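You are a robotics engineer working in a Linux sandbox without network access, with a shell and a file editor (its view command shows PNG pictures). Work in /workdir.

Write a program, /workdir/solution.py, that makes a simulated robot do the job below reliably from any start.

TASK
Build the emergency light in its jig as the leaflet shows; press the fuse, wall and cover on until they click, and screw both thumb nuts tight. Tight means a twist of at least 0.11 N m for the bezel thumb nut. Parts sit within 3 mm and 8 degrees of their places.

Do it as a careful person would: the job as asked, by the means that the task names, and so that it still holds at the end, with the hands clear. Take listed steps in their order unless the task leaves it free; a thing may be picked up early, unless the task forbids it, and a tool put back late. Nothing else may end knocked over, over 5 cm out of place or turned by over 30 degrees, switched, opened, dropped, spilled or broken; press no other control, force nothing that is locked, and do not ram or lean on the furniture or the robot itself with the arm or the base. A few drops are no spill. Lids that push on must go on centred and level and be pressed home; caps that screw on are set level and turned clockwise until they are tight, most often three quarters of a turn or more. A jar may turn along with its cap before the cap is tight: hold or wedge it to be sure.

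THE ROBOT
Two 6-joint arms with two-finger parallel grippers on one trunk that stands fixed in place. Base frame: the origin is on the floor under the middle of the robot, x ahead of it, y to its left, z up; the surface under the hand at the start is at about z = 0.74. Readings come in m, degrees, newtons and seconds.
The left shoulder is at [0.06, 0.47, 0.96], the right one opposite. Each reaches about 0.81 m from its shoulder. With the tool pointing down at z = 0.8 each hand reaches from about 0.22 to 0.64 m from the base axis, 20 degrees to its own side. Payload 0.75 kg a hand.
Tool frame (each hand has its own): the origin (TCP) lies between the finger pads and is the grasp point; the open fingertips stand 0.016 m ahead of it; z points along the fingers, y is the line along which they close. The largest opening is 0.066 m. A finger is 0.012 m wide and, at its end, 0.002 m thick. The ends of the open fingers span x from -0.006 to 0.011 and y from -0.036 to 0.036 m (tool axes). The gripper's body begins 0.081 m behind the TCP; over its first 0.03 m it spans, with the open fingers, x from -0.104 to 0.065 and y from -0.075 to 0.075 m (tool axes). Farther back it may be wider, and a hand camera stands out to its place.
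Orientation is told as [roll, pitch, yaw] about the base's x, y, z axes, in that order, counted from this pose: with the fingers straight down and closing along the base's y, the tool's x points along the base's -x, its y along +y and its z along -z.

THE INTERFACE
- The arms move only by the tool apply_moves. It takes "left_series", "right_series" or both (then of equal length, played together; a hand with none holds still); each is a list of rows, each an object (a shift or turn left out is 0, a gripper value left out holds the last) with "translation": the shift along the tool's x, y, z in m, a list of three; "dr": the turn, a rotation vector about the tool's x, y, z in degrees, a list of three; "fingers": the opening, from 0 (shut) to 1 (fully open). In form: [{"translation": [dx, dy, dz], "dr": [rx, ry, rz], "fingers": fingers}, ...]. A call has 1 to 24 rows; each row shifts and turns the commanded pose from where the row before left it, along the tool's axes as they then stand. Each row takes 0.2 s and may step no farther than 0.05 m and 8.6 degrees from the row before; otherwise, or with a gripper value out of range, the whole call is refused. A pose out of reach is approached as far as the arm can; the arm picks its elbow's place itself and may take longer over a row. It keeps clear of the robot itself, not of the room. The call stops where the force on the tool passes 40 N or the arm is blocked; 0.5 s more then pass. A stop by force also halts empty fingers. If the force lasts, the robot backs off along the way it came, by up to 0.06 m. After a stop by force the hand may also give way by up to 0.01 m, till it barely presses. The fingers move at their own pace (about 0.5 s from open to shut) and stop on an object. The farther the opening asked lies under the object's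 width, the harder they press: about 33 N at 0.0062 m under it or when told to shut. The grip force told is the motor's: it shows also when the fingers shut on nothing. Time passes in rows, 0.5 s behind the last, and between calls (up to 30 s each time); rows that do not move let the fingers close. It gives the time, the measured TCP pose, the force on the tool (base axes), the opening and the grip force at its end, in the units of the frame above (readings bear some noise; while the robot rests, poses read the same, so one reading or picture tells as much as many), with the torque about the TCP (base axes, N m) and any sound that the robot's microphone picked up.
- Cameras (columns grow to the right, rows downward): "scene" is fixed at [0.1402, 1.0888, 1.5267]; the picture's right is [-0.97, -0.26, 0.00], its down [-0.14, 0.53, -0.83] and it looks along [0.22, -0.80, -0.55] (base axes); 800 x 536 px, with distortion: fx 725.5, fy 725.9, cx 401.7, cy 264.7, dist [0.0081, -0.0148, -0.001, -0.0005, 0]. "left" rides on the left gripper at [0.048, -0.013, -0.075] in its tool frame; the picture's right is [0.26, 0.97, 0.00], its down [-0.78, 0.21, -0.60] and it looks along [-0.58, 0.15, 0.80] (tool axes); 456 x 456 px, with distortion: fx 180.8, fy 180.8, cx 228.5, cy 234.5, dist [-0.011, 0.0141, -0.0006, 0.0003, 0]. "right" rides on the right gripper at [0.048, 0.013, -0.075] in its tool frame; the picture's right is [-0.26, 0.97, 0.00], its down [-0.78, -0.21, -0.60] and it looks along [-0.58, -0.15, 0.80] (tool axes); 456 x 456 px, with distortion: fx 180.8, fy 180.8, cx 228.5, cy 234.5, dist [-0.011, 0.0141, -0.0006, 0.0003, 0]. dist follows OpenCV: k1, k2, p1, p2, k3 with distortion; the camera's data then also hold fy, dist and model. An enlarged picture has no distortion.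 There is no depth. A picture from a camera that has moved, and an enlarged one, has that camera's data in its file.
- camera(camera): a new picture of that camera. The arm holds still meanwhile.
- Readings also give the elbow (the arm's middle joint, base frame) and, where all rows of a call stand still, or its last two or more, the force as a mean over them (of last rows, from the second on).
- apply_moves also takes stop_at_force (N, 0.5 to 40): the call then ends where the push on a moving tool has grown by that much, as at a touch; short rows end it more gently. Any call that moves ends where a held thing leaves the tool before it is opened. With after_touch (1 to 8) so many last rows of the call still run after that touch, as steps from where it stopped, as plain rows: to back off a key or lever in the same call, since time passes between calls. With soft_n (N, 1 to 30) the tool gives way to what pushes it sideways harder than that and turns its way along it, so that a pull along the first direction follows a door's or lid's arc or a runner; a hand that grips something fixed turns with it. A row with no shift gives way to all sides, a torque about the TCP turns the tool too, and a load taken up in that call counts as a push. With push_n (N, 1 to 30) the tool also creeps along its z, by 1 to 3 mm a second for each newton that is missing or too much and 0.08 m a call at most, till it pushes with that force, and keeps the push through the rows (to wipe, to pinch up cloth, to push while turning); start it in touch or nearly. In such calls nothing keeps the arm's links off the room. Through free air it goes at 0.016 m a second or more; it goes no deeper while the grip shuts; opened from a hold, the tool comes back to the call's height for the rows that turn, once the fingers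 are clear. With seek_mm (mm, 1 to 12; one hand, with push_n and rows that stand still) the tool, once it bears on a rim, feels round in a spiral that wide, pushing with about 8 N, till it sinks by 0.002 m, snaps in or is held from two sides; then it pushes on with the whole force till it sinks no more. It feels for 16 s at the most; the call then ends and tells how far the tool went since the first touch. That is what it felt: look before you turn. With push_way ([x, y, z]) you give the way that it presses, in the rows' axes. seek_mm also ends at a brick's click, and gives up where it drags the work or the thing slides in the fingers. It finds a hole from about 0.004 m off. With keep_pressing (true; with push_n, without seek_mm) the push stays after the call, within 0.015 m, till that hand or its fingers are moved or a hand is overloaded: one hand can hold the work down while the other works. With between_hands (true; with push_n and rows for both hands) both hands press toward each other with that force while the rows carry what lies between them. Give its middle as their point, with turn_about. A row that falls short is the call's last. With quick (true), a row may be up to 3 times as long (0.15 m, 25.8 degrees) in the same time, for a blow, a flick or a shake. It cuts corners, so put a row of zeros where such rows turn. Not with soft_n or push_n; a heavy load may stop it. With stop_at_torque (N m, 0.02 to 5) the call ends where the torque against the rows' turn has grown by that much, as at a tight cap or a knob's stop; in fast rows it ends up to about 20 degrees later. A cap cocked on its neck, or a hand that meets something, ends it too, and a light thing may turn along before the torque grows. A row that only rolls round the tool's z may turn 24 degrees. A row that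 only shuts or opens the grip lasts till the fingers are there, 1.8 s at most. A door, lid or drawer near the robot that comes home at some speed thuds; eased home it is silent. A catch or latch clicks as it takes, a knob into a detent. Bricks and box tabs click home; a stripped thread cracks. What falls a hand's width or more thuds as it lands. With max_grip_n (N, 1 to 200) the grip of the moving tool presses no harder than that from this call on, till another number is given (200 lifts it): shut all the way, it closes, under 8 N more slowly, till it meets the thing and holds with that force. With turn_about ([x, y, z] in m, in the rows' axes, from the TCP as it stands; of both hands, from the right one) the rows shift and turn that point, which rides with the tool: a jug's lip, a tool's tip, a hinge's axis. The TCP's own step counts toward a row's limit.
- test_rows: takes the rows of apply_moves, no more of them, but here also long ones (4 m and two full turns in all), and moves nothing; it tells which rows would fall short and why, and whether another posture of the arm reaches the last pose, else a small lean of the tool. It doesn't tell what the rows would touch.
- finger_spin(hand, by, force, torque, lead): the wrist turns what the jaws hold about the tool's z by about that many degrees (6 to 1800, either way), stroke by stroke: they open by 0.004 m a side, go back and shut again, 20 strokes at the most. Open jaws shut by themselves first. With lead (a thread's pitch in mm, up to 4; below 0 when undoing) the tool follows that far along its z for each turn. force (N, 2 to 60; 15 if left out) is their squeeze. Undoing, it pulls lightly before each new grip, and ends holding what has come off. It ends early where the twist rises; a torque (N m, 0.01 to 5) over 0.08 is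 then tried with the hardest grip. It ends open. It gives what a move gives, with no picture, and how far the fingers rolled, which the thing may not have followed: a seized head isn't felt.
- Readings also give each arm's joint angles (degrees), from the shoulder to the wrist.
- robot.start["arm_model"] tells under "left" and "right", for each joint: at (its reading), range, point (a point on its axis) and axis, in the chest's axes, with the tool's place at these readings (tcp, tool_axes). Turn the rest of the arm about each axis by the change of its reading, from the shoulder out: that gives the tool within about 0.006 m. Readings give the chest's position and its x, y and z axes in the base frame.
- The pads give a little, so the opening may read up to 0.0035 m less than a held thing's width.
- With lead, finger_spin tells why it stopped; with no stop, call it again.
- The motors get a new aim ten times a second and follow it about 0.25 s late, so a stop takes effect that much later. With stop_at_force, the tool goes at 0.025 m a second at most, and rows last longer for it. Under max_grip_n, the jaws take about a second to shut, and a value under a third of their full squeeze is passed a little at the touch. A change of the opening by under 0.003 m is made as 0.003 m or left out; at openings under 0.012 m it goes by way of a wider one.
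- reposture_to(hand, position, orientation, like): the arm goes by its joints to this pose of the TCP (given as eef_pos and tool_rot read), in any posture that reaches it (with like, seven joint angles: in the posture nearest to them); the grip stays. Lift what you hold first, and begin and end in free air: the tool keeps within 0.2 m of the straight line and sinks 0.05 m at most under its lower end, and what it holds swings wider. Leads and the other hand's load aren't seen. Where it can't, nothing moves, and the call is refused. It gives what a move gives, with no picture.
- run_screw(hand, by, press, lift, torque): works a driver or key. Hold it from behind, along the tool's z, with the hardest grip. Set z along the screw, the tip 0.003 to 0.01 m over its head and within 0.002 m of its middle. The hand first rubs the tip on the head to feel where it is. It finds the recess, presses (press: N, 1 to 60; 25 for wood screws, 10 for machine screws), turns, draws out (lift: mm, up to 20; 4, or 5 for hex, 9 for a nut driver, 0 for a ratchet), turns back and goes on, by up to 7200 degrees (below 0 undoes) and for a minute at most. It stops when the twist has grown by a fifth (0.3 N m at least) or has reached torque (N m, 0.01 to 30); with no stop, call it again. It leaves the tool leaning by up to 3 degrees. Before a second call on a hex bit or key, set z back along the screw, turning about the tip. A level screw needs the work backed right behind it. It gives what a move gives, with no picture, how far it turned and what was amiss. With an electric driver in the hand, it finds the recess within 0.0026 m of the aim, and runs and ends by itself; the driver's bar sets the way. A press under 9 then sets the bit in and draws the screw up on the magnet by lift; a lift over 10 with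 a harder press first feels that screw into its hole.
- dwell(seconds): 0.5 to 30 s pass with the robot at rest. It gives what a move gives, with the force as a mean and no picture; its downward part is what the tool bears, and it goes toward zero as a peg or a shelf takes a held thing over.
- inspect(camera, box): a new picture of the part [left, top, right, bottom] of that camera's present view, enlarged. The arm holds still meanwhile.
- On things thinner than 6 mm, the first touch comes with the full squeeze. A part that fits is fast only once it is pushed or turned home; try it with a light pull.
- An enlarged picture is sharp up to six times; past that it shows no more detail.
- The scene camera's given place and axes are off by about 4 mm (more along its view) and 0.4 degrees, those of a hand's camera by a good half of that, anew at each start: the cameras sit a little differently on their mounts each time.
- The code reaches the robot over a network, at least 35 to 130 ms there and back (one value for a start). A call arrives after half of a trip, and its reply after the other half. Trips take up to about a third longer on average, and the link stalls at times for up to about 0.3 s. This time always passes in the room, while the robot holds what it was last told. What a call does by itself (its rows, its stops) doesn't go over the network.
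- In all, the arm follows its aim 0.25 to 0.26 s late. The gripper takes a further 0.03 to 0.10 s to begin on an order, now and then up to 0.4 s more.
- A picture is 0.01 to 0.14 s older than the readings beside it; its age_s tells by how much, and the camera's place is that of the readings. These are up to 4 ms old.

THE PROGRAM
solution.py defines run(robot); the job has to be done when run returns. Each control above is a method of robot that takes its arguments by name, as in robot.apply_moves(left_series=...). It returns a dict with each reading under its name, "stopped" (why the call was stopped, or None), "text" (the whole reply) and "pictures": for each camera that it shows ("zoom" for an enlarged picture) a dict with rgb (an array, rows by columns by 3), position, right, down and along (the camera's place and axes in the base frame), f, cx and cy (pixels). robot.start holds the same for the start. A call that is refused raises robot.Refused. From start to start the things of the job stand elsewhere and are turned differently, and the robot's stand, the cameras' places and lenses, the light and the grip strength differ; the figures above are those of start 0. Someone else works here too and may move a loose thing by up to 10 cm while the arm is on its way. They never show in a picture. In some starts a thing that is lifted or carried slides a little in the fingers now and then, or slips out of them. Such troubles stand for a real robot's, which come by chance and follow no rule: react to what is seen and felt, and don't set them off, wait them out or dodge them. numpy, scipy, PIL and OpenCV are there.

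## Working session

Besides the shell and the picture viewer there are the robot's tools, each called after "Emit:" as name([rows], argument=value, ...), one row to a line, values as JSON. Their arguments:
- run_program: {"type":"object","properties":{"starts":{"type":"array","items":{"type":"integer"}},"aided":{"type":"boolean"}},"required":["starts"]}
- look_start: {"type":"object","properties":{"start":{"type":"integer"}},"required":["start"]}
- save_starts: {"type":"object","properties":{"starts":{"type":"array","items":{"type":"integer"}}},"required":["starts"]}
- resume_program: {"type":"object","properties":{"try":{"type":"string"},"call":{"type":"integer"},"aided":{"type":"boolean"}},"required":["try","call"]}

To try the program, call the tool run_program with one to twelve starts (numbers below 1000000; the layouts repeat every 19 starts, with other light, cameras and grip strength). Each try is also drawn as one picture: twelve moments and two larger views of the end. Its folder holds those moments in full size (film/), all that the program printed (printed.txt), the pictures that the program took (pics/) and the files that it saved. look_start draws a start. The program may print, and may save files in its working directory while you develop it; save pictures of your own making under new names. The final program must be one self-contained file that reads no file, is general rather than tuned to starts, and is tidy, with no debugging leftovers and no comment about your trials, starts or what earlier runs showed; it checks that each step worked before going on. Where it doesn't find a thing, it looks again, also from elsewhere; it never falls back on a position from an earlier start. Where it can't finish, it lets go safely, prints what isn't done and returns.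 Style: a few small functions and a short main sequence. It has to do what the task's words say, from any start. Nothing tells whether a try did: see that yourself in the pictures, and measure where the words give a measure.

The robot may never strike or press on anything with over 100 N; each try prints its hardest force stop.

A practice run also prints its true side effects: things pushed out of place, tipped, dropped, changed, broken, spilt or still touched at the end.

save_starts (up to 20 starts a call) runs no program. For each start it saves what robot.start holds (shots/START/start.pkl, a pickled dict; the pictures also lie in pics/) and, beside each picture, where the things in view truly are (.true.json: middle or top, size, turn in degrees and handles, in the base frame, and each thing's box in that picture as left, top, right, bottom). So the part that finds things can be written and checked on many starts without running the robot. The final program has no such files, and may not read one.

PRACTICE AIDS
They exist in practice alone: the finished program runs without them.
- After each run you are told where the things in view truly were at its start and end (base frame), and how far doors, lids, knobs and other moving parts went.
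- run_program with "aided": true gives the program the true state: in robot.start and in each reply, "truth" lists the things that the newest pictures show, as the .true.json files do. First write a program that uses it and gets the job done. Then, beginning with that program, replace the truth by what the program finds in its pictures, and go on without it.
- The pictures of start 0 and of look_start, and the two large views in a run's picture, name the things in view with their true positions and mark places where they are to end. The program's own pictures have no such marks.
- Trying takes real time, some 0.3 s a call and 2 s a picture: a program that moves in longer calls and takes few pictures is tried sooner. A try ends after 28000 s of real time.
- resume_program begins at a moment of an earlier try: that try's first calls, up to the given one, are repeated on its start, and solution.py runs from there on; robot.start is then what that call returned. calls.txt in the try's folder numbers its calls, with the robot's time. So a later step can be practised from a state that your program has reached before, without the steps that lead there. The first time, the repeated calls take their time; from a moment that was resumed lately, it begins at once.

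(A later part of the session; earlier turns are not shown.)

```bash
cd /workdir; cat src/c_parts.py src/f_bench.py
```

```text
# ---------------------------------------------------------------- the parts (origin in the middle of the foot)

FACING_FRONT = twist([0, 0, 0, 90, 0, 0])


def body(grown=0.):
    return rect(138 + 2 * grown, 77 + 2 * grown, 30 + grown, 19.8 + grown)


def pocket(w, d, z0, z1, x=0., y=0., wall=2., lead=1.):
    """A socket with a lead-in; round where d is None."""
    ring = (lambda g: disc(w + 2 * g)) if d is None else (lambda g: rect(w + 2 * g, d + 2 * g))
    return loft([(ring(wall), z0), (ring(wall), z1), (ring(lead), z1), (ring(0), z1 - lead), (ring(0), z0)], x, y)


def nest(w, d, h):
    return tube(disc(w + 2.4), disc(w), 0, h) if d is None else tube(rect(w + 2.4, d + 2.4), rect(w, d), 0, h)


def both_ends(make, x):
    return make(-x) + make(x)


def jig_shape():
    rim = loft([(body(5.8), 12), (body(5.8), 17.3), (body(1.8), 17.3), (body(0.4), 15.9), (body(0.4), 12)])
    return block(rect(174, 110.6, 7.5), 1.7, 12) + rim + block(rect(70, 8.7), 12, 12.1, 0, -50.7)


def chassis_shape():
    lip = loft([(body(-3.9), 6), (body(-3.9), 9.3), (body(-5.1), 10.5), (body(-5.4), 10.5), (body(-5.4), 6)])
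    tower = tube(rect(40.4, 36, 17.99, 0), rect(34, 29.6, 14.79, 0), 6, 30, -28.15)
    return (block(body(), 0, 6) + lip + tower
            + pocket(14.7, 8.7, 6, 16.1, -22.9, 25.5) + pocket(14.7, 8.7, 6, 16.1, -22.9, -25.5)
            + pocket(28.6, 28.6, 6, 15.1, 11.05, 14.05) + pocket(34.7, 6.6, 6, 14, 12.05, -18.95)
            + pocket(16.65, None, 6, 15.1, 48.1, 14.05) + pocket(13.6, 11.6, 6, 15, 50.1, -14.95))


def wall_shape():
    def path(g):
        o, w, d = body(g), 69 + g, 38.5 + g
        notch = np.array([-14.01, -14, 14, 14.01])
        return np.vstack([o[:30], np.c_[28 + notch, [-d] * 4], o[30:], np.c_[[w] * 4, notch]])
    top = np.full(48, 55.5)
    top[[31, 32, 45, 46]] = 21.7
    return loft([(path(0), 0), (path(0), top), (path(-3.4), top), (path(-3.4), 0)])


def cover_shape():
    post = [(11.5, 6), (11.5, 66.6), (4.8, 66.6), (4.8, 81), (0, 81)]
    faint = block(body(-3.9), 0, 4.4) + tube(rect(90, 50.2), rect(84.7, 44.7), 6, 19.6) + block(rect(85, 45), 6, 15.8)
    return block(body(), 4.4, 6) + faint.hiding_only() + both_ends(lambda x: lathe(post, x), 56)


def contact_shape():
    hook = block(rect(8, 2), 14, 26, 0, -14).hiding_only()
    return block(rect(13.7, 7.8), 0, 38) + block(rect(8, 9), 25.6, 26, 0, -8.5) + hook


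def relay_shape():
    pins = [(-8, 0, 0.8, 6.3), (0, 0, 0.8, 6.3), (8.5, 0, 6.3, 0.8), (0, 8.4, 6.3, 0.8), (0, -8.4, 6.3, 0.8)]
    return sum((block(rect(w, d), 25, 37, x, y).hiding_only() for x, y, w, d in pins), block(rect(27.9, 27.2), 0, 24.8))


def board_shape():
    can = [(5.6, 0.3), (5.6, 6.2), (0, 6.2)]
    return (block(rect(34, 5.9), 0, 8) + block(rect(34, 1.6), 8, 26, 0, 0.5) + block(rect(10.5, 5.5), 12.2, 22.3, -8.4, -3)
            + (lathe(can, 4, 20.9) + lathe(can, 11.5, 20.9)).at(FACING_FRONT))


def panel_shape(z, face, back):
    insert = lathe([(face, 3.7), (face, 5.9), (0, 5.9)], 0, z) + lathe([(0, -12.1), (back, -12.1), (back, -3.7)], 0, z)
    return (block(rect(27.4, 3.1), 0, 34) + block(rect(33.9, 1.6), 0, 29, 0, 2.9) + block(rect(33.9, 1.6), 0, 29, 0, -2.9)
            + insert.at(FACING_FRONT))


def sink_shape():
    return block(rect(84, 44), 0, 16) + both_ends(lambda x: pocket(24.7, None, 16, 20, x, wall=1.05), 20.5)


def lens_shape():
    """Clear: it hides nothing, and its bosses show through."""
    solid = block(rect(84, 43.7), 5, 13.4) + both_ends(lambda x: lathe([(32, 0), (0, 0)], x), 20.5)
    return Shape(solid.tris[:0], solid.edges, solid.normals)


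def bezel_shape():
    def ear(x):
        return block(rect(19, 19.8), 8.2, 11.8, np.sign(x) * 55.5) + lathe([(6.2, 11.81), (0, 11.81)], x)
    return loft([(rect(91.8, 51.8), 0), (rect(91.8, 51.8), 12), (rect(76, 36), 12), (rect(76, 36), 8)]) + both_ends(ear, 56)


def leaflet_shape():
    return loft([(None, 0)] + [(rect(420, 1), z) for z in range(0, 298, 9)]).at(pose(z=8) @ twist([0, 0, 0, -32, 0, 0]))


# A hold: where the fingertips are, the turn of the closing line from the part's y, the width between the fingers,
# and how much worse it is than the best.
Hold = namedtuple('Hold', 'x y z turn width cost', defaults=[0])
Kind = namedtuple('Kind', 'shape period holds')
ROUND = 15
FAINT = ('chassis', 'wall', 'cover', 'lens')
KINDS = {
    'jig': Kind(jig_shape(), 360, []),
    'leaflet': Kind(leaflet_shape(), 360, []),
    'chassis': Kind(chassis_shape(), 360, [Hold(-17, 0, 18.5, 0, 36), Hold(-28.15, 0, 17.5, 90, 40.4)]),
    'contact': Kind(contact_shape(), 360, [Hold(0, 0, 27, 90, 13.7), Hold(0, 0, 28.5, 0, 7.8)]),
    'board': Kind(board_shape(), 360, [Hold(-7, -2.2, 14, 0, 7.1)]),
    'relay': Kind(relay_shape(), 360, [Hold(0, 0, 12, 0, 27.2), Hold(0, 0, 12, 90, 27.9)]),
    'fuse': Kind(block(rect(12.8, 10.7), 0, 22.3) + block(rect(12.8, 10.7), 22.3, 23.8), 180,
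                 [Hold(0, 0, 13, 0, 10.7), Hold(0, 0, 13, 90, 12.8)]),
    'capacitor': Kind(lathe([(0, 0), (16, 0), (16, 25.2), (14.4, 26), (12.1, 26), (12.1, 26.05), (0, 26.05)]), ROUND,
                      [Hold(0, 0, 13, 0, 16)]),
    'wall': Kind(wall_shape(), 360, [Hold(0, -36.8, 38, 0, 3.4), Hold(0, 36.8, 38, 0, 3.4), Hold(-67.3, 0, 38, 90, 3.4, 8)]),
    'switch': Kind(panel_shape(17.4, 22.7, 18.1), 360, [Hold(0, 0, 30.2, 0, 3.1)]),
    'socket': Kind(panel_shape(15.2, 14.1, 9.3), 360, [Hold(0, 0, 24.5, 0, 7.4)]),
    'cover': Kind(cover_shape(), 360, [Hold(x, 0, 8, 0, 50.2, abs(x) / 18) for x in (0, -18, 18)]
                  + [Hold(x, 0, 35, turn, 11.5, 14) for x in (-56, 56) for turn in (45, 90, 135)]),
    'sink': Kind(sink_shape(), 180, [Hold(x, 0, 6.5, 0, 44, (x / 12) ** 2) for x in (0, -12, 12, -22, 22, -32, 32)]),
    'led': Kind(lathe([(0, 0), (24, 0), (24, 14), (23, 14.5), (15.7, 14.5), (15.7, 16), (0, 16)]), ROUND,
                [Hold(0, 0, 6.5, 0, 24)]),
    'cup': Kind(lathe([(35.2, 0), (37.1, 13.7), (39.1, 24), (35.5, 24), (30.6, 14), (29.7, 0)]), ROUND,
                [Hold(0, 0, 10, 0, 38)]),
    'lens': Kind(lens_shape(), 180, [Hold(x, 0, 5, 0, 43.7, (x / 20) ** 2) for x in (0, -12, 12, -24, 24, -34, 34)]),
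    'bezel': Kind(bezel_shape(), 180, [Hold(x, 0, 2.5, 0, 51.8, abs(x) / 24) for x in (0, -12, 12, -24, 24)]
                  + [Hold(x, 0, 3, 90, 27, 14) for x in (-51.5, 51.5)]),
    'nut': Kind(lathe([(0, 0), (8.9, 0), (8.9, 8.1), (17.8, 8.1), (17.8, 18.9), (15.6, 20), (5.6, 20), (5.6, 8)]), ROUND,
                [Hold(0, 0, 8, 0, 17.8)]),
}

# The flat parts as they lie when they have fallen on their backs, with a hold near one end.
OVERTURNED = {
    'sink': Kind(block(rect(84, 44), 4, 20), 180, [Hold(32, 0, 10, 0, 44)]),
    'lens': Kind(block(rect(84, 43.7), 0, 8.4) + both_ends(lambda x: block(disc(32), 8.4, 13.4, x), 20.5), 180,
                 [Hold(32, 0, 2, 0, 43.7)]),
    'bezel': Kind(tube(rect(91.8, 51.8), rect(85, 45), 0, 12) + both_ends(lambda x: block(rect(19, 19.8), 0, 3.8, x), 55.5), 180,
                  [Hold(34, 0, 3, 0, 51.8)]),
}

# The tray of small parts: the place of each, and the nest that keeps it upright.
KIT = {
    'black contact': (-84.4, -66, nest(16.4, 10.4, 8)), 'relay': (-27, -66, NOTHING),
    'capacitor': (30.3, -66, nest(18.4, None, 5)), 'fuse': (82.4, -66, nest(15.4, 13.4, 5)),
    'red contact': (-84.4, 0.3, nest(16.4, 10.4, 8)), 'board': (-26.6, -0.3, nest(36.4, 7.2, 7)),
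    'right nut': (34.3, 0, NOTHING), 'left nut': (84.4, 0, NOTHING),
    'switch': (-63.5, 72, nest(36.4, 9.6, 5)), 'socket': (8, 72, nest(36.4, 9.6, 5)),
}
KINDS['nests'] = Kind(sum((shape.at(pose(x, y)) for x, y, shape in KIT.values()), NOTHING), 360, [])

# The leaflet's steps: what each part goes on, its seat there, the depth that it slides in, and the height from
# which it has to come straight down.
Step = namedtuple('Step', 'base seat entry drop')
STEPS = {
    'chassis': Step('jig', pose(0, 0, 12), 5.3, 5),
    'black contact': Step('chassis', pose(-22.9, -25.5, 6, 180), 10.1, 24),
    'red contact': Step('chassis', pose(-22.9, 25.5, 6), 10.1, 24),
    'board': Step('chassis', pose(12.05, -18.95, 6), 8, 24),
    'relay': Step('chassis', pose(11.05, 14.05, 6), 9.1, 24),
    'fuse': Step('chassis', pose(50.1, -14.95, 6), 9, 10),
    'capacitor': Step('chassis', pose(48.1, 14.05, 6), 9.1, 10),
    'wall': Step('chassis', pose(0, 0, 6), 4.5, 38),
    'socket': Step('wall', pose(67.3, 0, 21.7, 90), 33.8, 34),
    'switch': Step('wall', pose(28, -36.8, 21.7), 33.8, 34),
    'cover': Step('wall', pose(0, 0, 51.5), 4, 5),
    'sink': Step('cover', pose(0, 0, 15.8), 3.8, 10),
    'left led': Step('sink', pose(-20.5, 0, 16), 4, 10),
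    'right led': Step('sink', pose(20.5, 0, 16), 4, 16),
    'left cup': Step('sink', pose(-20.5, 0, 16), 14.5, 16),
    'right cup': Step('sink', pose(20.5, 0, 16), 14.5, 24),
    'lens': Step('cover', pose(0, 0, 52.3), 5, 28),
    'bezel': Step('cover', pose(0, 0, 58.4), 16.4, 17),
    'left nut': Step('cover', pose(-56, 0, 76.2), 6.8, 8),
    'right nut': Step('cover', pose(56, 0, 76.2), 6.8, 8),
}
THREAD, TIGHT = 4.7, 0.12

# Where the fingertips press on the parts that click; inside the wall they spread to bear on both its long sides.
PRESSES = {
    'fuse': [Hold(0, 0, 23.8, turn, 0) for turn in (0, 45, 90, 135)],
    'wall': [Hold(0, 0, 46, 0, 42)],
    'cover': [Hold(0, 0, 15.8, turn, 0) for turn in (0, 45, 90, 135)],
}


# ---------------------------------------------------------------- what stands where

TRAY = TABLE + 4
LOOK_NOISE = spread(0.4, 0.15)
MARGINS = (8, 4, 2, 1)
FRAME = ('jig', 'chassis', 'wall', 'cover', 'sink', 'bezel')


class Thing:
    """A part or fixture: its pose with the doubt in it and, while it is held, its pose in the tool's axes."""

    def __init__(self, name):
        self.name, self.built, self.blanks, self.twists = name, name == 'jig', [], []
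        self.take_for(KINDS[name.split()[-1]])
        self.pose = self.cov = self.in_hand = self.level = self.move = None
        self.clicked = self.missing = self.fallen = False
        self.clear = 0.4 if name in FAINT else 0.56
        self.nested = name in KIT and KIT[name][2] is not NOTHING

    def take_for(self, kind):
        self.kind, self.shape, self.corners = kind, kind.shape, kind.shape.corners()

    def lies_at(self, T, level=None, doubt=1.5):
        """Notes that it stands upright near T, on the given level or on an unknown one."""
        self.pose, self.level = pose(*T[:2, 3], level or T[2, 3], yaw_of(T)), level
        self.cov = spread([doubt, doubt, 0.3 if level else 2], [0.2, 0.2, doubt * 50 / max(20, self.corners[:, 0].max())])

    def points(self):
        return moved(self.pose, self.corners)

    def observe(self, view, others, doubts=(LOOK_NOISE,), needed=None):
        """Corrects the pose by a view, with the least of the doubts that will do; tells how well the shape was met."""
        fits = [fit(view, self.shape, self.pose, self.cov + doubt, others) for doubt in doubts]
        k = likeliest(fits)
        record(self.name, view, self.shape, self.pose, fits[k], others)  #DEV
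        if fits[k].match >= (needed or self.clear):
            self.pose, self.cov = fits[k].pose, inv(inv(self.cov + doubts[k]) + fits[k].weight)
        return fits[k].match

    def lost(self, why):
        """Notes that it has to be looked for anew."""
        self.missing = True
        return Mishap(why.format(self.name))

    def send_back(self):
        """Makes the place that it was taken from the end of its move."""
        self.move = self.move._replace(ends=self.move.ends[:1] * 2)


class Relief:
    """The height over the bench of some things at their poses, grown by each of the margins."""

    def __init__(self, poses):
        top = np.full(np.ptp(BENCH, axis=0).astype(int)[::-1], TABLE - 3, np.float32)
        faces = [face for thing, T in poses.items()
                 for face in moved(T, thing.shape.tris if len(thing.shape.tris) else [thing.corners])]
        for face in sorted(faces, key=lambda face: face[:, 2].max()):
            outline = cv2.convexHull((4 * (face[:, :2] - BENCH[0])).astype(np.int32))
            cv2.fillConvexPoly(top, outline, float(face[:, 2].max()), cv2.LINE_8, 2)
        self.grown = {m: cv2.dilate(top, cv2.getStructuringElement(cv2.MORPH_ELLIPSE, (2 * m + 1,) * 2)) for m in MARGINS}

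    def headroom(self, points, margin):
        """How far the points could sink before one comes down on something within the margin."""
        top = self.grown[margin]
        i, j = np.clip((points[:, :2] - BENCH[0]).round().astype(int), 0, np.array(top.shape[::-1]) - 1).T
        return (points[:, 2] - top[j, i]).min()

    def margin(self, points):
        return next((m for m in MARGINS if self.headroom(points, m) > m / 2), 0)


class Bench:
    """Both arms, and all that they have found."""

    def __init__(self, robot):
        self.arms = [Arm(robot, 'left'), Arm(robot, 'right')]
        self.things = {name: Thing(name) for name in ['jig', 'leaflet', 'nests', *STEPS]}

    def known(self, *but):
        return [thing for thing in self.things.values() if thing.pose is not None and thing not in but]

    def loose(self):
        return [thing for thing in self.known() if thing.name in STEPS and not thing.built]

    def seat(self, part):
        """Where a part is to end, by the pose of what it goes on."""
        base = self.things[STEPS[part].base]
        return (base.pose if base.built else self.seat(base.name)) @ STEPS[part].seat

    def work(self):
        """The shape of the jig with all that is built in it; the small parts in it only hide its edges."""
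        to_jig = inv(self.things['jig'].pose)
        return sum(((t.shape if t.name in FRAME else t.shape.hiding_only()).at(to_jig @ t.pose)
                    for t in self.known() if t.built), NOTHING)

    def move_work(self, T):
        shift = T @ inv(self.things['jig'].pose)
        for thing in self.known():
            if thing.built:
                thing.pose = shift @ thing.pose

    def relief(self, but, due=False):
        """The bench without one thing, as it is now or as it will be when that part is due."""
        earlier = list(takewhile(lambda name: name != but.name, STEPS)) if due else []
        return Relief({thing: self.seat(thing.name) if thing.name in earlier else thing.pose for thing in self.known(but)})

    def around(self, *things):
        """The shapes that may hide the given things."""
        near = [t for t in self.known(*things) if norm((t.pose - things[0].pose)[:2, 3]) < 170 and t.name != 'leaflet']
        return sum((t.shape.at(t.pose).hiding_only() for t in near), NOTHING)

    def travel(self, arm, goal, opening=None):
        """Takes the hand up, across and down to the goal, clear of all things, after the other hand has made way."""
        for other in self.arms:
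            if other is not arm and norm((other.tcp - parking(other))[:3, 3]) > 60:
                self.cross(other, parking(other))
        self.cross(arm, goal, opening)

    def cross(self, arm, goal, opening=None):
        relief, start = self.relief(arm.held), arm.tcp
        points = np.vstack(hand_points(max(arm.gap, opening or 0)))
        if arm.held:
            points = np.r_[points, moved(arm.held.in_hand, arm.held.corners)]
        floor = TABLE + (30 if len(self.known()) > 3 else 130)
        for height in np.arange(min(start[2, 3], goal[2, 3]), 1200, 15):
            ends = [arm.chain.within_reach(raised(T, max(height - T[2, 3], 0))) for T in (start, goal)]
            path = np.linspace(arm.chain.inverse(ends[0], arm.q + arm.offsets), arm.chain.posture(ends[1]), 25)
            swept = np.vstack([moved(arm.chain.forward(q)[0], points) for q in path])
            if relief.headroom(swept, 8) > 22 and swept[:, 2].min() > floor:
                break
        if ends[0][2, 3] > start[2, 3] + 2:
            arm.line(ends[0], 30)
        arm.regain_aim()
        arm.swing(ends[1], opening)
        if ends[1][2, 3] > goal[2, 3] + 2:
            arm.line(goal, 30)

    def view_of(self, arm, point, distance, turn=0., lean=0.):
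        self.travel(arm, arm.viewpoint(np.array(point, float), distance, turn, lean), 66)

    def survey(self, arm, spots):
        """Views of the bench around the spots, each with the joint angles that it was taken at."""
        views = []
        for x, y in spots:
            self.view_of(arm, (x, y, TRAY), 290, -0.8 * arm.chain.bearing((x, y)))
            for box in ([48, 10, 238, 200], [218, 10, 408, 200]):
                views.append((arm.zoom(box), arm, arm.q))
        return views


def parking(arm):
    return tool(300, np.sign(arm.chain.shoulder[1]) * 420, 980)


# ---------------------------------------------------------------- finding things

def best_views(views, T, count=2):
    """The views that have the pose T nearest to their middle."""
    def offside(view):
        return abs(view.pixels(moved(inv(view.camera) @ T, [0, 0, 10])) - view.size / 2).max()
    return sorted((view for view in views if offside(view) < 225), key=offside)[:count]


def locate(bench, survey, thing, yaws=None, needed=0.39):
    """Finds a thing in the survey, and takes its edges out of it."""
    def trial(score, T):
        thing.lies_at(T, doubt=2.5)
        matches = [thing.observe(view, bench.around(thing), [spread(1, 0.3)], needed) for view in best_views(survey.views, T)]
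        return max(matches, default=0), score, thing.pose, thing.cov

    def rough_match(T):
        return sum(fit(view, thing.shape, T, spread([1.5, 1.5, 1], [0.3, 0.3, 1]), bench.around(thing), tolerance=1).match
                   for view in best_views(survey.views, thing.pose, 3))

    found = survey.search(thing.shape, yaws or (0, 1 if thing.kind.period == ROUND else thing.kind.period), 3)
    trials = [trial(score, T) for score, T in found]
    log('locate', thing.name, [(round(float(m), 2), round(float(s), 2), *T[:3, 3].round().tolist()) for m, s, T, _ in trials])  #DEV
    match, _, thing.pose, thing.cov = max(trials, key=lambda t: t[0] + t[1])
    if match < needed:
        thing.pose = None
        return False
    if thing.kind.period == 360 and not yaws:
        log('  flip', [round(float(rough_match(T)), 2) for T in (thing.pose, thing.pose @ pose(yaw=180))])  #DEV
        trial(0, max(thing.pose, thing.pose @ pose(yaw=180), key=rough_match))
    survey.erase(thing.points())
    return True


def sight(arm, q, view, thing, doubt, others=NOTHING):
    """Fits a thing in a view and keeps that for the calibration."""
    seen = fit(view, thing.shape, thing.pose, doubt, others)
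    record('sight ' + thing.name, view, thing.shape, thing.pose, seen, others)  #DEV
    if seen.match > 0.42 and seen.points > 60:
        arm.sightings.append((q, thing, seen._replace(pose=inv(view.camera) @ seen.pose)))


def find_jig(bench, arm, spots):
    """The jig's pose as the arm sees it before its readings are corrected."""
    jig = bench.things['jig']
    for x, y in spots:
        bench.view_of(arm, (x, y, TRAY), 330)
        view = arm.zoom([88, 0, 368, 280])
        fits = [fit(view, jig.shape, T @ pose(yaw=turn), spread([5, 5, 12], 4))
                for _, T in Survey([view]).search(jig.shape, (0, 180), 2) for turn in (0, 180)]
        log('jig', [round(float(f.match), 2) for f in fits])  #DEV
        seen = max(fits, key=lambda f: f.match)
        if seen.match > 0.52:
            arm.sightings.append((arm.q, jig, seen._replace(pose=inv(view.camera) @ seen.pose)))
            return seen.pose
    raise Mishap('the jig is not to be seen')


def learn_arms(bench):
    """Finds the jig, and from several views of it and of the fingers the errors in each arm's readings."""
    jig = bench.things['jig']
    spots = [(x, y) for y in (-30, -170, 110) for x in (490, 390, 590)]
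    for count, arm in enumerate(bench.arms, 1):
        jig.lies_at(find_jig(bench, arm, spots), TABLE)
        for opening in (16, 66):
            arm.release(opening)
            view = arm.zoom([128, 130, 328, 330])
            view.camera, view.fingers = np.eye(4), NOTHING
            arm.finger_fits.append(fit(view, finger_shape(arm.gap), inv(arm.told_mount), spread(2.5, 0.3)))
        for distance, turn, lean in [(260, 0, 0), (300, 0, -10), (220, -70, 0), (170, 0, 30), (200, 70, 0), (200, 130, 0)]:
            calibrate(bench.arms[:count])
            bench.view_of(arm, jig.pose[:3, 3] + (0, 0, 12), distance, turn, lean)
            view = arm.look(jig.points(), 20)
            sight(arm, arm.q, view, jig, spread(4, 1.5))
        calibrate(bench.arms[:count])
        spots.insert(0, jig.pose[:2, 3])


def find_kit(bench, survey):
    """Finds the tray of small parts by the pattern that they stand in."""
    things, nests, yaw = {name: bench.things[name] for name in KIT}, bench.things['nests'], yaw_of(bench.things['jig'].pose)
    pattern = sum((things[name].shape.at(pose(x, y)) for name, (x, y, _) in KIT.items()), NOTHING)
    for yaws in ((yaw - 25, yaw + 25), (yaw + 25, yaw + 335)):
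        for _, T in survey.search(pattern + nests.shape, yaws, 4, fine=True):
            fits = [fit(view, pattern, T, spread([3, 3, 2], [0.4, 0.4, 1.5])) for view in best_views(survey.views, T, 3)]
            seen = max(fits, key=lambda f: f.match * min(f.points, 500), default=None)
            log('kit', [(round(float(f.match), 2), f.points) for f in fits], T[:3, 3], yaw_of(T))  #DEV
            if seen and seen.match > 0.38:
                nests.lies_at(seen.pose, TRAY)
                for name, (x, y, _) in KIT.items():
                    things[name].lies_at(nests.pose @ pose(x, y), TRAY)
                    survey.erase(things[name].points())
                return


def find_leaflet(bench, views):
    """Finds the leaflet, which stands behind the jig, by its lower edge."""
    leaflet, jig = bench.things['leaflet'], bench.things['jig'].pose
    behind = Survey(views, jig[:2, 3] + np.array([[-100, -450], [400, 450]]))
    found = behind.search(leaflet.shape, (yaw_of(jig) - 21, yaw_of(jig) + 21), 12)
    log('leaflet', [(round(float(s), 2), *(inv(jig) @ T)[:2, 3].round().tolist(), round(yaw_of(T))) for s, T in found])  #DEV
    leaflet.lies_at(next((T for _, T in found if 130 < (inv(jig) @ T)[1, 3] < 280), jig @ pose(0, 150)), TABLE)


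def survey_all(bench, shift=0):
    shots = []
    for arm, (inner, outer) in zip(bench.arms[::-1], [(-130, -360), (100, 310)]):
        spots = [(620, inner), (470, inner), (320, inner), (320, outer), (470, outer), (620, outer)]
        shots += bench.survey(arm, np.add(spots, shift))
    return shots


def take_stock(bench):
    """Looks the bench over for all the parts, and from other places again while one is not found."""
    shots = []
    for shift in (0, 35, -35):
        shots += survey_all(bench, shift)
        checkpoint('shots', bench, shots)  #DEV
        sort_out(bench, shots)
        unseen = [thing.name for thing in bench.things.values() if thing.pose is None]
        if not unseen:
            return
    raise Mishap('not to be seen: ' + ', '.join(unseen))


def sort_out(bench, shots):
    things, views = bench.things, [view for view, _, _ in shots]
    survey = Survey(views)
    survey.erase(things['jig'].points())
    for name in ('chassis', 'wall', 'cover'):
        locate(bench, survey, things[name])
    find_kit(bench, survey)
    for thing in bench.known(things['jig'], things['nests']):
        thing.level = TRAY
        for view, arm, q in shots:
            if best_views([view], thing.pose):
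                sight(arm, q, view, thing, spread(2, [0.3, 0.3, 1]), bench.around(thing))
    calibrate(bench.arms)
    for view, arm, q in shots:
        view.camera = arm.chain.forward(q + arm.offsets)[0] @ arm.mount
    find_leaflet(bench, views)
    survey = Survey(views)
    for thing in bench.known():
        thing.lies_at(thing.pose, thing.level)
        survey.erase(thing.points())
    for name in ('sink', 'bezel', 'left cup', 'right cup', 'left led', 'right led', 'lens'):
        locate(bench, survey, things[name])


def spot_again(bench, thing, last, views, area):
    """Finds a thing among the others, turned much as it was or else any way."""
    survey = Survey(views, area)
    for other in bench.known(bench.things['nests']):
        survey.erase(other.points(), 2)
    for blank in thing.blanks[1:]:
        survey.erase(moved(blank, thing.corners), 2)
    return locate(bench, survey, thing, (yaw_of(last) - 40, yaw_of(last) + 41)) or locate(bench, survey, thing)


def find_again(bench, thing):
    """Looks for a thing around its last place, and then all over the bench."""
    last, thing.pose, thing.built = (thing.blanks + [thing.pose])[0], None, False
    arm, (x, y) = min(bench.arms, key=lambda arm: norm(arm.chain.shoulder - last[:3, 3])), last[:2, 3].round()
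    for shift in (None, 30, -30):
        shots = bench.survey(arm, [(x + 60, y), (x - 60, y)]) if shift is None else survey_all(bench, shift)
        checkpoint('again%d' % SPY.n, bench, shots)  #DEV
        area = np.clip([(x - 150, y - 150), (x + 150, y + 150)], *BENCH) if shift is None else BENCH
        if spot_again(bench, thing, last, [view for view, _, _ in shots], area):
            thing.missing = False
            return
    thing.pose = last
    raise Mishap(f'the {thing.name} is not to be seen')


def work_has_moved(bench, arm):
    """Looks for the jig from above; where it stands elsewhere, all that is built in it is taken to have gone along."""
    jig = bench.things['jig']
    bench.view_of(arm, jig.pose[:3, 3], 380)
    view, yaw = arm.zoom([88, 0, 368, 280]), yaw_of(jig.pose)
    guesses = [jig.pose] + [T for _, T in Survey([view]).search(jig.shape, (yaw - 40, yaw + 41), 2)]
    fits = [fit(view, bench.work(), T, spread([4, 4, 2], [0.3, 0.3, 2])) for T in guesses]
    seen, before = fits[likeliest(fits)], jig.pose
    record('jig again', view, bench.work(), before, seen, NOTHING)  #DEV
    if seen.match > 0.4:
        bench.move_work(seen.pose)
    return norm(gap_between(before, jig.pose)) > 10
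```

```bash
cd /workdir; cat src/b_vision.py src/g_plan.py
```

```text
# ---------------------------------------------------------------- fitting shapes to pictures

class View:
    """An enlarged picture, the pose of its camera, and the fingers that stand in its way (camera axes)."""

    def __init__(self, picture, camera, fingers=NOTHING):
        self.rgb, self.camera, self.fingers = picture['rgb'], camera, fingers
        self.f, self.centre = picture['f'], np.array([picture['cx'], picture['cy']])
        self.size = np.array(self.rgb.shape[1::-1])
        self.tone = cv2.GaussianBlur(np.log(self.rgb.astype(np.float32) + 25), (0, 0), max(0.8, self.f / 800))
        self.noise = np.median(norm(self.tone[::3, 2::3] - self.tone[::3, :-2:3], axis=2))

    def pixels(self, P):
        return P[..., :2] / np.maximum(P[..., 2:], 1) * self.f + self.centre


def grain(tone, mask=None):
    """For each pixel, a vector of up to unit length at twice the angle of the edge there."""
    gx, gy = cv2.Sobel(tone, -1, 1, 0), cv2.Sobel(tone, -1, 0, 1)
    power = (gx * gx + gy * gy).sum(2)
    power += 8 * np.median(power if mask is None else power[mask]) + 1e-6
    return np.dstack([(gx * gx - gy * gy).sum(2) / power, (2 * gx * gy).sum(2) / power])


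def doubled(normal):
    return np.stack([normal[..., 0] ** 2 - normal[..., 1] ** 2, 2 * normal[..., 0] * normal[..., 1]], -1).astype(np.float32)


def hidden(P, tris):
    """Which points (camera axes) lie behind the triangles."""
    a, b, c = tris.transpose(1, 0, 2)
    volume = np.einsum('ij,ij->i', a, np.cross(b, c))
    front = volume < -1e-6
    dual = np.stack([np.cross(b, c), np.cross(c, a), np.cross(a, b)])[:, front] / volume[front, None]
    u, v, w = dual.astype(np.float32) @ P.T.astype(np.float32)
    return ((u >= 0) & (v >= 0) & (w >= 0) & (u + v + w > 1 + 0.5 / norm(P, axis=1))).any(0)


def edge_points(view, shape, T, others=NOTHING, most=700):
    """Points on the edges that the camera sees of the shape at T (camera axes), with their directions."""
    seen = shape.at(T)
    facing = np.einsum('ijk,ik->ij', seen.normals, seen.edges.mean(1)) < 0
    sharp = np.einsum('ij,ij->i', seen.normals[:, 0], seen.normals[:, 1]) < 0.9
    keep = (facing[:, 0] != facing[:, 1]) | (sharp & facing.any(1))
    drawn = view.pixels(seen.edges)
    keep = np.flatnonzero(keep & (seen.edges[..., 2].min(1) > 5) & ((drawn.max(1) > 0) & (drawn.min(1) < view.size)).all(1))
    length = norm(drawn[keep, 1] - drawn[keep, 0], axis=1)
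    ends = np.cumsum(length)
    marks = np.arange(2, length.sum(), max(4, length.sum() / 6000))
    k = np.searchsorted(ends, marks)
    edges = shape.edges[keep[k]]
    way = edges[:, 1] - edges[:, 0]
    P = edges[:, 1] - way * ((ends[k] - marks) / length[k])[:, None]
    uv = view.pixels(moved(T, P))
    k = np.flatnonzero(((uv > 4) & (uv < view.size - 5)).all(1))
    k = k[::1 + len(k) // (3 * most)]
    k = k[~hidden(moved(T, P[k]), np.r_[seen.tris, others.tris, view.fingers.tris])]
    return P[k], unit(way[k])


def project_edges(view, T, P, way):
    uv = view.pixels(moved(T, P))
    along = unit(view.pixels(moved(T, P + 0.1 * way)) - uv)
    return uv, np.c_[-along[:, 1], along[:, 0]]


def edge_candidates(view, uv, normal, reach):
    """Offsets along each normal at which the picture has an edge, and how clear that edge is (0 to 1)."""
    steps = np.arange(-reach - 2, reach + 3.)
    across = uv[:, None] + normal[:, None] * steps[:, None]
    along = np.c_[normal[:, 1], -normal[:, 0]][:, None]
    profile = sum(cv2.remap(view.tone, (across + s * along).astype(np.float32), None, cv2.INTER_LINEAR,
                            borderMode=cv2.BORDER_REPLICATE) for s in (-3, -1.5, 0, 1.5, 3)) / 5
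    slope = norm(profile[:, 2:] - profile[:, :-2], axis=2)
    before, here, after = slope[:, :-2], slope[:, 1:-1], slope[:, 2:]
    peak = (here > before) & (here >= after)
    offset = steps[2:-2] + peak * 0.5 * (before - after) / np.minimum(before - 2 * here + after, -1e-9)
    floor = np.maximum(3 * max(np.percentile(slope, 25), view.noise), 0.15 * slope.max(1, keepdims=True))
    return offset, peak * here ** 3 / (here ** 3 + floor ** 3 + 1e-12)


def edge_jacobian(view, T, P, normal):
    """How far each edge point moves along its normal with a twist of the shape about its origin."""
    Q = moved(T, P)
    g = np.c_[normal, -(normal * Q[:, :2]).sum(1) / Q[:, 2]] * view.f / Q[:, 2:] @ T[:3, :3]
    return np.c_[g, np.radians(np.cross(P, g))]


def spread(shift, turn):
    """The covariance of a twist, from the deviations along and about the three axes."""
    return np.diag(np.r_[np.broadcast_to(shift, 3), np.broadcast_to(turn, 3)] ** 2.)


def likely_twists(view, T, P, way, cov, blur, count):
    """The twists, drawn from cov, that bring the most edge points onto edges of the picture."""
    field = cv2.GaussianBlur(grain(view.tone), (0, 0), blur)
    P, way = P[::1 + len(P) // 120], way[::1 + len(P) // 120]
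    wanted, rng = doubled(project_edges(view, T, P, way)[1]), np.random.default_rng(0)
    root = np.linalg.cholesky(cov)

    def score(x):
        Q = P @ Rotation.from_rotvec(x[:, 3:], degrees=True).as_matrix().transpose(0, 2, 1) + x[:, None, :3]
        found = cv2.remap(field, view.pixels(moved(T, Q)).astype(np.float32), None, cv2.INTER_LINEAR)
        return (found * wanted).sum(2).mean(1)

    draws = np.r_[np.zeros((1, 6)), rng.normal(0, 1.1, (2500, 6))]
    marks, best = score(draws @ root.T) * np.exp(-(draws ** 2).sum(1) / 100), []
    for _ in range(count):
        top = draws[marks.argmax()]
        marks[norm((draws - top) @ root.T @ edge_jacobian(view, T, P, project_edges(view, T, P, way)[1]).T, axis=1)
              < 2 * blur * np.sqrt(len(P))] = -1
        for step in (0.4, 0.2):
            near = np.r_[[top], top + rng.normal(0, step, (200, 6))]
            top = near[score(near @ root.T).argmax()]
        best.append(root @ top)
    return best


def settle_edges(view, T, P, way, cov, x, widths):
    """Draws the edge points onto the picture's edges. Gives the twist, its weight and the share of edges met."""
    prior = inv(cov)
    for width in widths:
        here = T @ twist(x)
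        uv, normal = project_edges(view, here, P, way)
        offset, clear = edge_candidates(view, uv, normal, int(3 * width + 2))
        J, step = edge_jacobian(view, here, P, normal), np.zeros(6)
        for _ in range(5):
            miss = offset - (J @ step)[:, None]
            met = clear * np.exp(-(miss / width) ** 2 / 2)
            w = met / (met.sum(1, keepdims=True) + 0.2) / (width ** 2 * max(5, len(P) / 60))
            weight = (J.T * w.sum(1)) @ J
            step += np.linalg.solve(weight + prior, J.T @ (w * miss).sum(1) - prior @ (x + step))
        x = untwist(twist(x) @ twist(step))
    return x, weight, met.max(1).mean()


Fit = namedtuple('Fit', 'pose weight match points')


def fit(view, shape, T, cov, others=NOTHING, tries=3, tolerance=0.3):
    """The pose of a shape that is thought to be at T, give or take cov."""
    to_camera = inv(view.camera)
    seen, others = to_camera @ T, others.at(to_camera)
    P, way = edge_points(view, shape, seen, others)
    if len(P) < 25:
        return Fit(T, np.zeros((6, 6)), 0., 0)
    J = edge_jacobian(view, seen, P, project_edges(view, seen, P, way)[1])
    doubt = np.sqrt(((J @ cov) * J).sum(1).mean())
    finest = max(0.9, tolerance * view.f / moved(seen, P)[:, 2].mean())
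    blur = max(doubt / 7, finest)
    guesses = likely_twists(view, seen, P, way, cov, blur, tries) if doubt > 2 * finest else [np.zeros(6)]
    trials = [settle_edges(view, seen, P, way, cov, x, np.geomspace(1.5 * blur, finest, 4)) for x in guesses]
    x = max(trials, key=lambda t: t[2] - t[0] @ np.linalg.solve(cov, t[0]) / 300)[0]
    P, way = edge_points(view, shape, seen @ twist(x), others)
    if len(P) < 25:
        return Fit(T, np.zeros((6, 6)), 0., 0)
    x, weight, match = settle_edges(view, seen, P, way, cov, x, [1.5 * finest, finest, finest])
    return Fit(T @ twist(x), weight, match, len(P))


def likeliest(fits):
    """Which of the fits to believe; a later one has to be clearly better."""
    return int(np.argmax([seen.match - 0.04 * k for k, seen in enumerate(fits)]))


# ---------------------------------------------------------------- searching the bench

TABLE = 740.
BENCH = np.array([[220., -600.], [820., 500.]])


class Survey:
    """The edges in some views, laid out as seen from above."""

    def __init__(self, views, area=BENCH):
        self.views, self.area, self.sheets = views, area, [self.flatten(view) for view in views]

    @staticmethod
    def flatten(view, cell=0.6):
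        eye = view.camera[:3, 3]
        rays = np.c_[(rect(*view.size) + view.size / 2 - view.centre) / view.f, np.ones(4)] @ view.camera[:3, :3].T
        corners = eye[:2] + rays[:, :2] * (eye[2] - TABLE) / np.maximum(-rays[:, 2:], 0.7)
        low = corners.min(0)
        size = tuple(((corners.max(0) - low) / cell).astype(int))
        K = np.array([[view.f, 0, view.centre[0]], [0, view.f, view.centre[1]], [0, 0, 1]])
        warp = K @ (inv(view.camera) @ pose(*low, TABLE))[:3, [0, 1, 3]] * [cell, cell, 1]
        free = np.zeros(view.rgb.shape[:2], np.uint8)
        free[3:-3, 3:-3] = 1
        for tri in view.fingers.tris[view.fingers.tris[..., 2].min(1) > 2]:
            cv2.fillConvexPoly(free, view.pixels(tri).astype(np.int32), 0)
        tone, free = (cv2.warpPerspective(a, warp, size, flags=cv2.WARP_INVERSE_MAP | cv2.INTER_LINEAR)
                      for a in (view.tone, cv2.erode(free, np.ones((7, 7)))))
        return np.dstack([grain(tone, free > 0), np.ones_like(free)]) * free[..., None], low, cell, eye

    def erase(self, corners, rim=7, bare=False):
        """Takes the edges of a thing out, so that no other is seen in them; its place counts as unseen or as bare."""
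        for sheet, low, fine, eye in self.sheets:
            P = corners[corners[:, 2] < eye[2] - 60]
            shadow = eye[:2] + (P[:, :2] - eye[:2]) * (eye[2] - TABLE) / (eye[2] - P[:, 2:])
            hull = cv2.convexHull(((shadow - low) / fine).astype(np.int32))
            cv2.fillConvexPoly(sheet, hull, (0, 0, int(bare)))
            cv2.polylines(sheet, [hull], True, (0, 0, int(bare)), int(rim / fine))

    def layer(self, z, cell):
        """The mean edge directions at height z, and how many views show each place; rows run along y."""
        total = 0
        for sheet, low, fine, eye in self.sheets:
            gain = (eye[2] - TABLE) / (eye[2] - z)
            warp = np.c_[np.eye(2) * gain, eye[:2] + (self.area[0] - eye[:2]) * gain - low] / fine
            total = total + cv2.warpAffine(sheet, warp, tuple(np.ptp(self.area, axis=0).astype(int)),
                                           flags=cv2.WARP_INVERSE_MAP | cv2.INTER_LINEAR)
        mean = cv2.GaussianBlur(total[..., :2] / np.maximum(total[..., 2:], 1), (0, 0), 0.6 * cell)
        return np.ascontiguousarray(mean[::cell, ::cell]), total[::cell, ::cell, 2]

    def room(self):
        """For each square millimetre, how far the nearest edge or unseen place is."""
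        edges, shown = self.layer(TABLE + 4, 1)
        bare = (norm(cv2.GaussianBlur(edges, (0, 0), 1.5), axis=2) < 0.2) & (shown > 0.5)
        return cv2.distanceTransform(np.pad(bare[1:-1, 1:-1], 1).astype(np.uint8), cv2.DIST_L2, 3)

    def search(self, shape, yaws, count, fine=False):
        """The poses at which the shape's level edges are met best on all its sides; yaws is the range to try."""
        above = View({'rgb': np.zeros((456, 456, 3)), 'f': 380, 'cx': 228, 'cy': 228}, pose(0, 0, 400, rot=DOWN))
        P, way = edge_points(above, shape, inv(above.camera))
        level = np.flatnonzero((abs(way[:, 2]) < 0.1) & (P[:, 2] < 100))
        radius = norm(P[level, :2], axis=1).max()
        cell = 3 if radius > 60 and not fine else 2 if radius > 30 else 1
        level = level[np.linspace(0, len(level) - 1, 200 if fine else 70).astype(int)]
        heights = 2 + 2 * np.round(P[level, 2] / 2)
        pad = int(radius / cell) + 2
        layers = {z: np.pad(self.layer(TABLE + z, cell)[0], ((pad, pad), (pad, pad), (0, 0))) for z in set(heights)}
        rows, columns = np.array(layers[heights[0]].shape[:2]) - 2 * pad
        P, way, lengthwise = P[level], way[level], abs(way[level, 0]) > abs(way[level, 1])
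        _, sides, counts = np.unique(2 * lengthwise + (np.where(lengthwise, P[:, 1], P[:, 0]) > 0), False, True, True)
        best, turn = np.full((rows, columns), -1, np.float32), np.zeros((rows, columns))
        for yaw in np.arange(*yaws, np.clip(np.degrees(1.5 * cell / radius), 1.5, 15)):
            spots = np.round(moved(pose(yaw=yaw), P)[:, :2] / cell).astype(int) + pad
            met = np.zeros((len(counts), rows, columns, 2), np.float32)
            for (i, j), z, side, wanted in zip(spots, heights, sides, -doubled(moved(pose(yaw=yaw), way))):
                met[side] += cv2.multiply(layers[z][j:j + rows, i:i + columns], (*(wanted / counts[side]).tolist(), 0, 0))
            met = met[..., 0] + met[..., 1]
            score = 0.7 * met.min(0) + 0.3 * met.mean(0)
            turn[score > best] = yaw
            best = np.maximum(best, score)
        found = []
        for _ in range(count):
            j, i = np.unravel_index(best.argmax(), best.shape)
            found.append((best[j, i], pose(*(self.area[0] + (i * cell, j * cell)), TABLE + 2, turn[j, i])))
            cv2.circle(best, (int(i), int(j)), max(pad // 2, 12 // cell), -1, -1)
        return found


# ---------------------------------------------------------------- choosing arm and grasp

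Grasp = namedtuple('Grasp', 'tool width cost')
Move = namedtuple('Move', 'cost arm grasp ends')
NO_MOVE = Move(np.inf, None, None, ())
DETOUR, SHADE = 4.5, 4


def opening_for(grasp):
    return min(max(grasp.width + 8, 13), 66)


def grasps(thing, holds):
    """The tool poses (part's axes) that hold the part and keep it off the gripper's body and camera."""
    for x, y, z, turn, width, cost in holds:
        for flip in (0,) if thing.kind.period == ROUND else (0, 180):
            for lean in range(-30, 51, 5):
                G = tool(x, y, z + 5 * np.sin(np.radians(abs(lean))), turn + flip, lean) @ inv(PINCH)
                P = moved(inv(G), thing.corners)
                if P[:, 2].min() > -76 and norm(P - (48, 0, -75), axis=1).min() > 24:
                    yield Grasp(G, width, cost + ((lean - 10) / 20) ** 2)


def ranked(moves):
    return sorted(moves, key=lambda move: move.cost)


def all_moves(bench, thing, holds=None):
    return ranked(Move(grasp.cost, arm, grasp, ()) for arm in bench.arms for grasp in grasps(thing, holds or thing.kind.holds))


def strain(arm, T, opening, rise, relief):
    """How awkward it is for the arm to come down to T from that much higher; more so where it has been blocked before."""
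    stretch = max(arm.chain.stretch(T), arm.chain.stretch(raised(T, rise)))
    if stretch > REACH:
        return np.inf
    fingers, back = (relief.margin(moved(T, points)) for points in hand_points(opening))
    if not fingers or back < 4:
        return np.inf
    q = arm.chain.posture(T)
    spare = np.minimum(q - arm.offsets - arm.chain.limits[:, 0], arm.chain.limits[:, 1] - q + arm.offsets)
    if (spare < (10, 2, 10, 70, 10, 10)).any() or q[4] < 18:
        return np.inf
    blocked = sum(norm(gap_between(T, balk) / (2, 2, 2, 1, 1, 1)) < 18 for balk in arm.balks)
    return max(stretch - 565, 0) / 15 + 5 / fingers ** 1.5 + 3 * (back < 8) + (q[5] / 130) ** 2 + 3 / spare[1] + 8 * blocked


def extended(move, thing, T, rise, relief):
    """The move with one more end: the part at T or turned so that it looks the same."""
    ends = [T @ pose(yaw=turn) for turn in range(0, 360, thing.kind.period)]
    costs = [strain(move.arm, end @ move.grasp.tool, opening_for(move.grasp), rise, relief) for end in ends]
    return move._replace(cost=move.cost + min(costs), ends=move.ends + (ends[np.argmin(costs)],))


def cheapest(moves, thing, T, relief, limit=np.inf):
    """The best of the ranked moves once it is extended to T, if that costs less than the limit."""
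    best = NO_MOVE
    for move in takewhile(lambda move: move.cost < min(best.cost, limit), moves):
        move = extended(move, thing, T, 20, relief)
        best = move if move.cost < min(best.cost, limit) else best
    return best


def fetching_cost(bench, thing, relief):
    return cheapest(all_moves(bench, thing), thing, thing.pose, relief).cost


def free_places(bench, thing):
    """Bare places where the part could be put down, well spread, each with a cost for how cramped it is."""
    survey = Survey([view for arm, y in zip(bench.arms, (70, -70)) for view, _, _ in bench.survey(arm, [(350, y)])])
    if not thing.nested:
        survey.erase(thing.points(), bare=True)
    for other in bench.known(thing, bench.things['nests'], bench.things['leaflet']):
        survey.erase(other.points())
    front = max(bench.things['jig'].pose[0, 3] - 210, 275)
    room, low, high = survey.room(), thing.corners.min(0), thing.corners.max(0)
    foot = np.mgrid[low[0]:high[0]:13j, low[1]:high[1]:7j, 0:1].reshape(3, -1).T
    spots, places = np.mgrid[280:480:6, -290:291:6].reshape(2, -1).T, []
    for yaw in range(0, thing.kind.period, 30):
        P = spots[:, None] + moved(pose(yaw=yaw), foot)[:, :2]
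        margins = room[tuple((P - BENCH[0]).astype(int).T[::-1])].min(0) * (P[..., 0].min(1) > front)
        while margins.max() > 6:
            spot = spots[np.argmax(np.minimum(margins, 16) - abs(spots[:, 1]) / 300)]
            places.append((pose(*spot, TABLE + 2, yaw), max(13 - margins.max(), 0) / 2))
            margins[norm(spots - spot, axis=1) < 32] = 0
    return places


def fetchings(bench, thing):
    relief = bench.relief(thing)
    return ranked(extended(move, thing, thing.pose, 20, relief) for move in all_moves(bench, thing))


def seatings(bench, thing):
    seat, relief = bench.seat(thing.name), bench.relief(thing, due=True)
    return ranked(extended(move, thing, seat, STEPS[thing.name].drop + 10, relief) for move in all_moves(bench, thing))


def detour(bench, thing, seating, price=np.inf):
    """The best move to a bare place from where the part can be seated when it is due, if both cost less than the price."""
    now, due, fetching, best = bench.relief(thing), bench.relief(thing, due=True), fetchings(bench, thing), NO_MOVE
    for place, cramped in free_places(bench, thing):
        first = cheapest(fetching, thing, place, now, price - cramped - seating[0].cost)
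        second = cheapest(seating, thing, place, due, price - cramped - first.cost) if first.arm else NO_MOVE
        if second.arm:
            best, price = first, first.cost + second.cost + cramped
    return best


def plan(bench, thing):
    """The next move of the part that is due: straight to its seat, or to a place from where that is easier."""
    seating = seatings(bench, thing)
    direct = cheapest(seating, thing, thing.pose, bench.relief(thing))
    price = direct.cost - DETOUR * (3 if thing.nested else 1)
    best = detour(bench, thing, seating, price) if price > seating[0].cost else NO_MOVE
    return best if best.arm else direct._replace(ends=direct.ends[::-1])


def hindrance(bench, T):
    """How much a part at T is in the way in front of the jig, where one arm hands parts over to the other."""
    x, y = (inv(bench.things['jig'].pose) @ T)[:2, 3]
    return max(140 - abs(x), 0) / 5 * (y < -60)


def best_place(bench, thing, places, price=np.inf):
    """The best move of a part to one of the places, which have costs of their own, if that is less than the price."""
    relief, fetching, best = bench.relief(thing), fetchings(bench, thing), NO_MOVE
    for place, extra in places:
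        move = cheapest(fetching, thing, place, relief, price - extra)
        if move.arm:
            best, price = move, move.cost + extra
    return best


def out_of_the_way(bench, thing):
    places = [(place, cramped / 2 + hindrance(bench, place)) for place, cramped in free_places(bench, thing)]
    return best_place(bench, thing, places, hindrance(bench, thing.pose) - 2)


def on_end(bench, thing):
    """The best move that stands a part on one end, so far past the upright that it tips over onto a bare place."""
    swing = twist([0, 0, 0, 0, -105, 0])
    x, _, z = min(moved(swing, thing.corners), key=lambda corner: corner[2])
    leaning = pose(thing.corners[:, 0].max() - x, 0, -z) @ swing
    places = [(place @ pose(yaw=turn) @ leaning, cramped) for place, cramped in free_places(bench, thing) for turn in (0, 180)]
    return best_place(bench, thing, places)


def plan_strokes(bench, nut):
    """The arm and grasp that turn a nut in the longest strokes, and the nut's poses at both ends of a stroke."""
    relief, best = bench.relief(nut), NO_MOVE
    for move in all_moves(bench, nut):
        middle = pose(*nut.pose[:3, 3], move.arm.chain.bearing(nut.pose[:3, 3]))
        for half in (60, 45, 30, 20):
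            if move.cost + 150 / half < best.cost:
                turned = [middle @ pose(yaw=turn) for turn in (half, -half, 0)]
                worst = max(strain(move.arm, T @ move.grasp.tool, opening_for(move.grasp), 20, relief) for T in turned)
                best = min(best, move._replace(cost=move.cost + 150 / half + worst, ends=turned[:2]), key=lambda m: m.cost)
    if best.arm is None:
        raise Mishap(f'no arm can turn the {nut.name}')
    log('STROKES', nut.name, best.arm.side, 'cost %.1f' % best.cost, 'lean', round(np.degrees(np.arcsin(-best.grasp.tool[2, 0]))), yaw_of(inv(best.ends[1]) @ best.ends[0]))  #DEV
    return best


def in_the_shade(bench, thing):
    """Whether an untouched part will be much harder to reach than now once all that comes before it is built in."""
    if thing.move or norm((thing.pose - bench.seat(thing.name))[:2, 3]) > 260:
        return False
    extra = fetching_cost(bench, thing, bench.relief(thing, due=True)) - SHADE
    return extra > 0 and extra > fetching_cost(bench, thing, bench.relief(thing))
```

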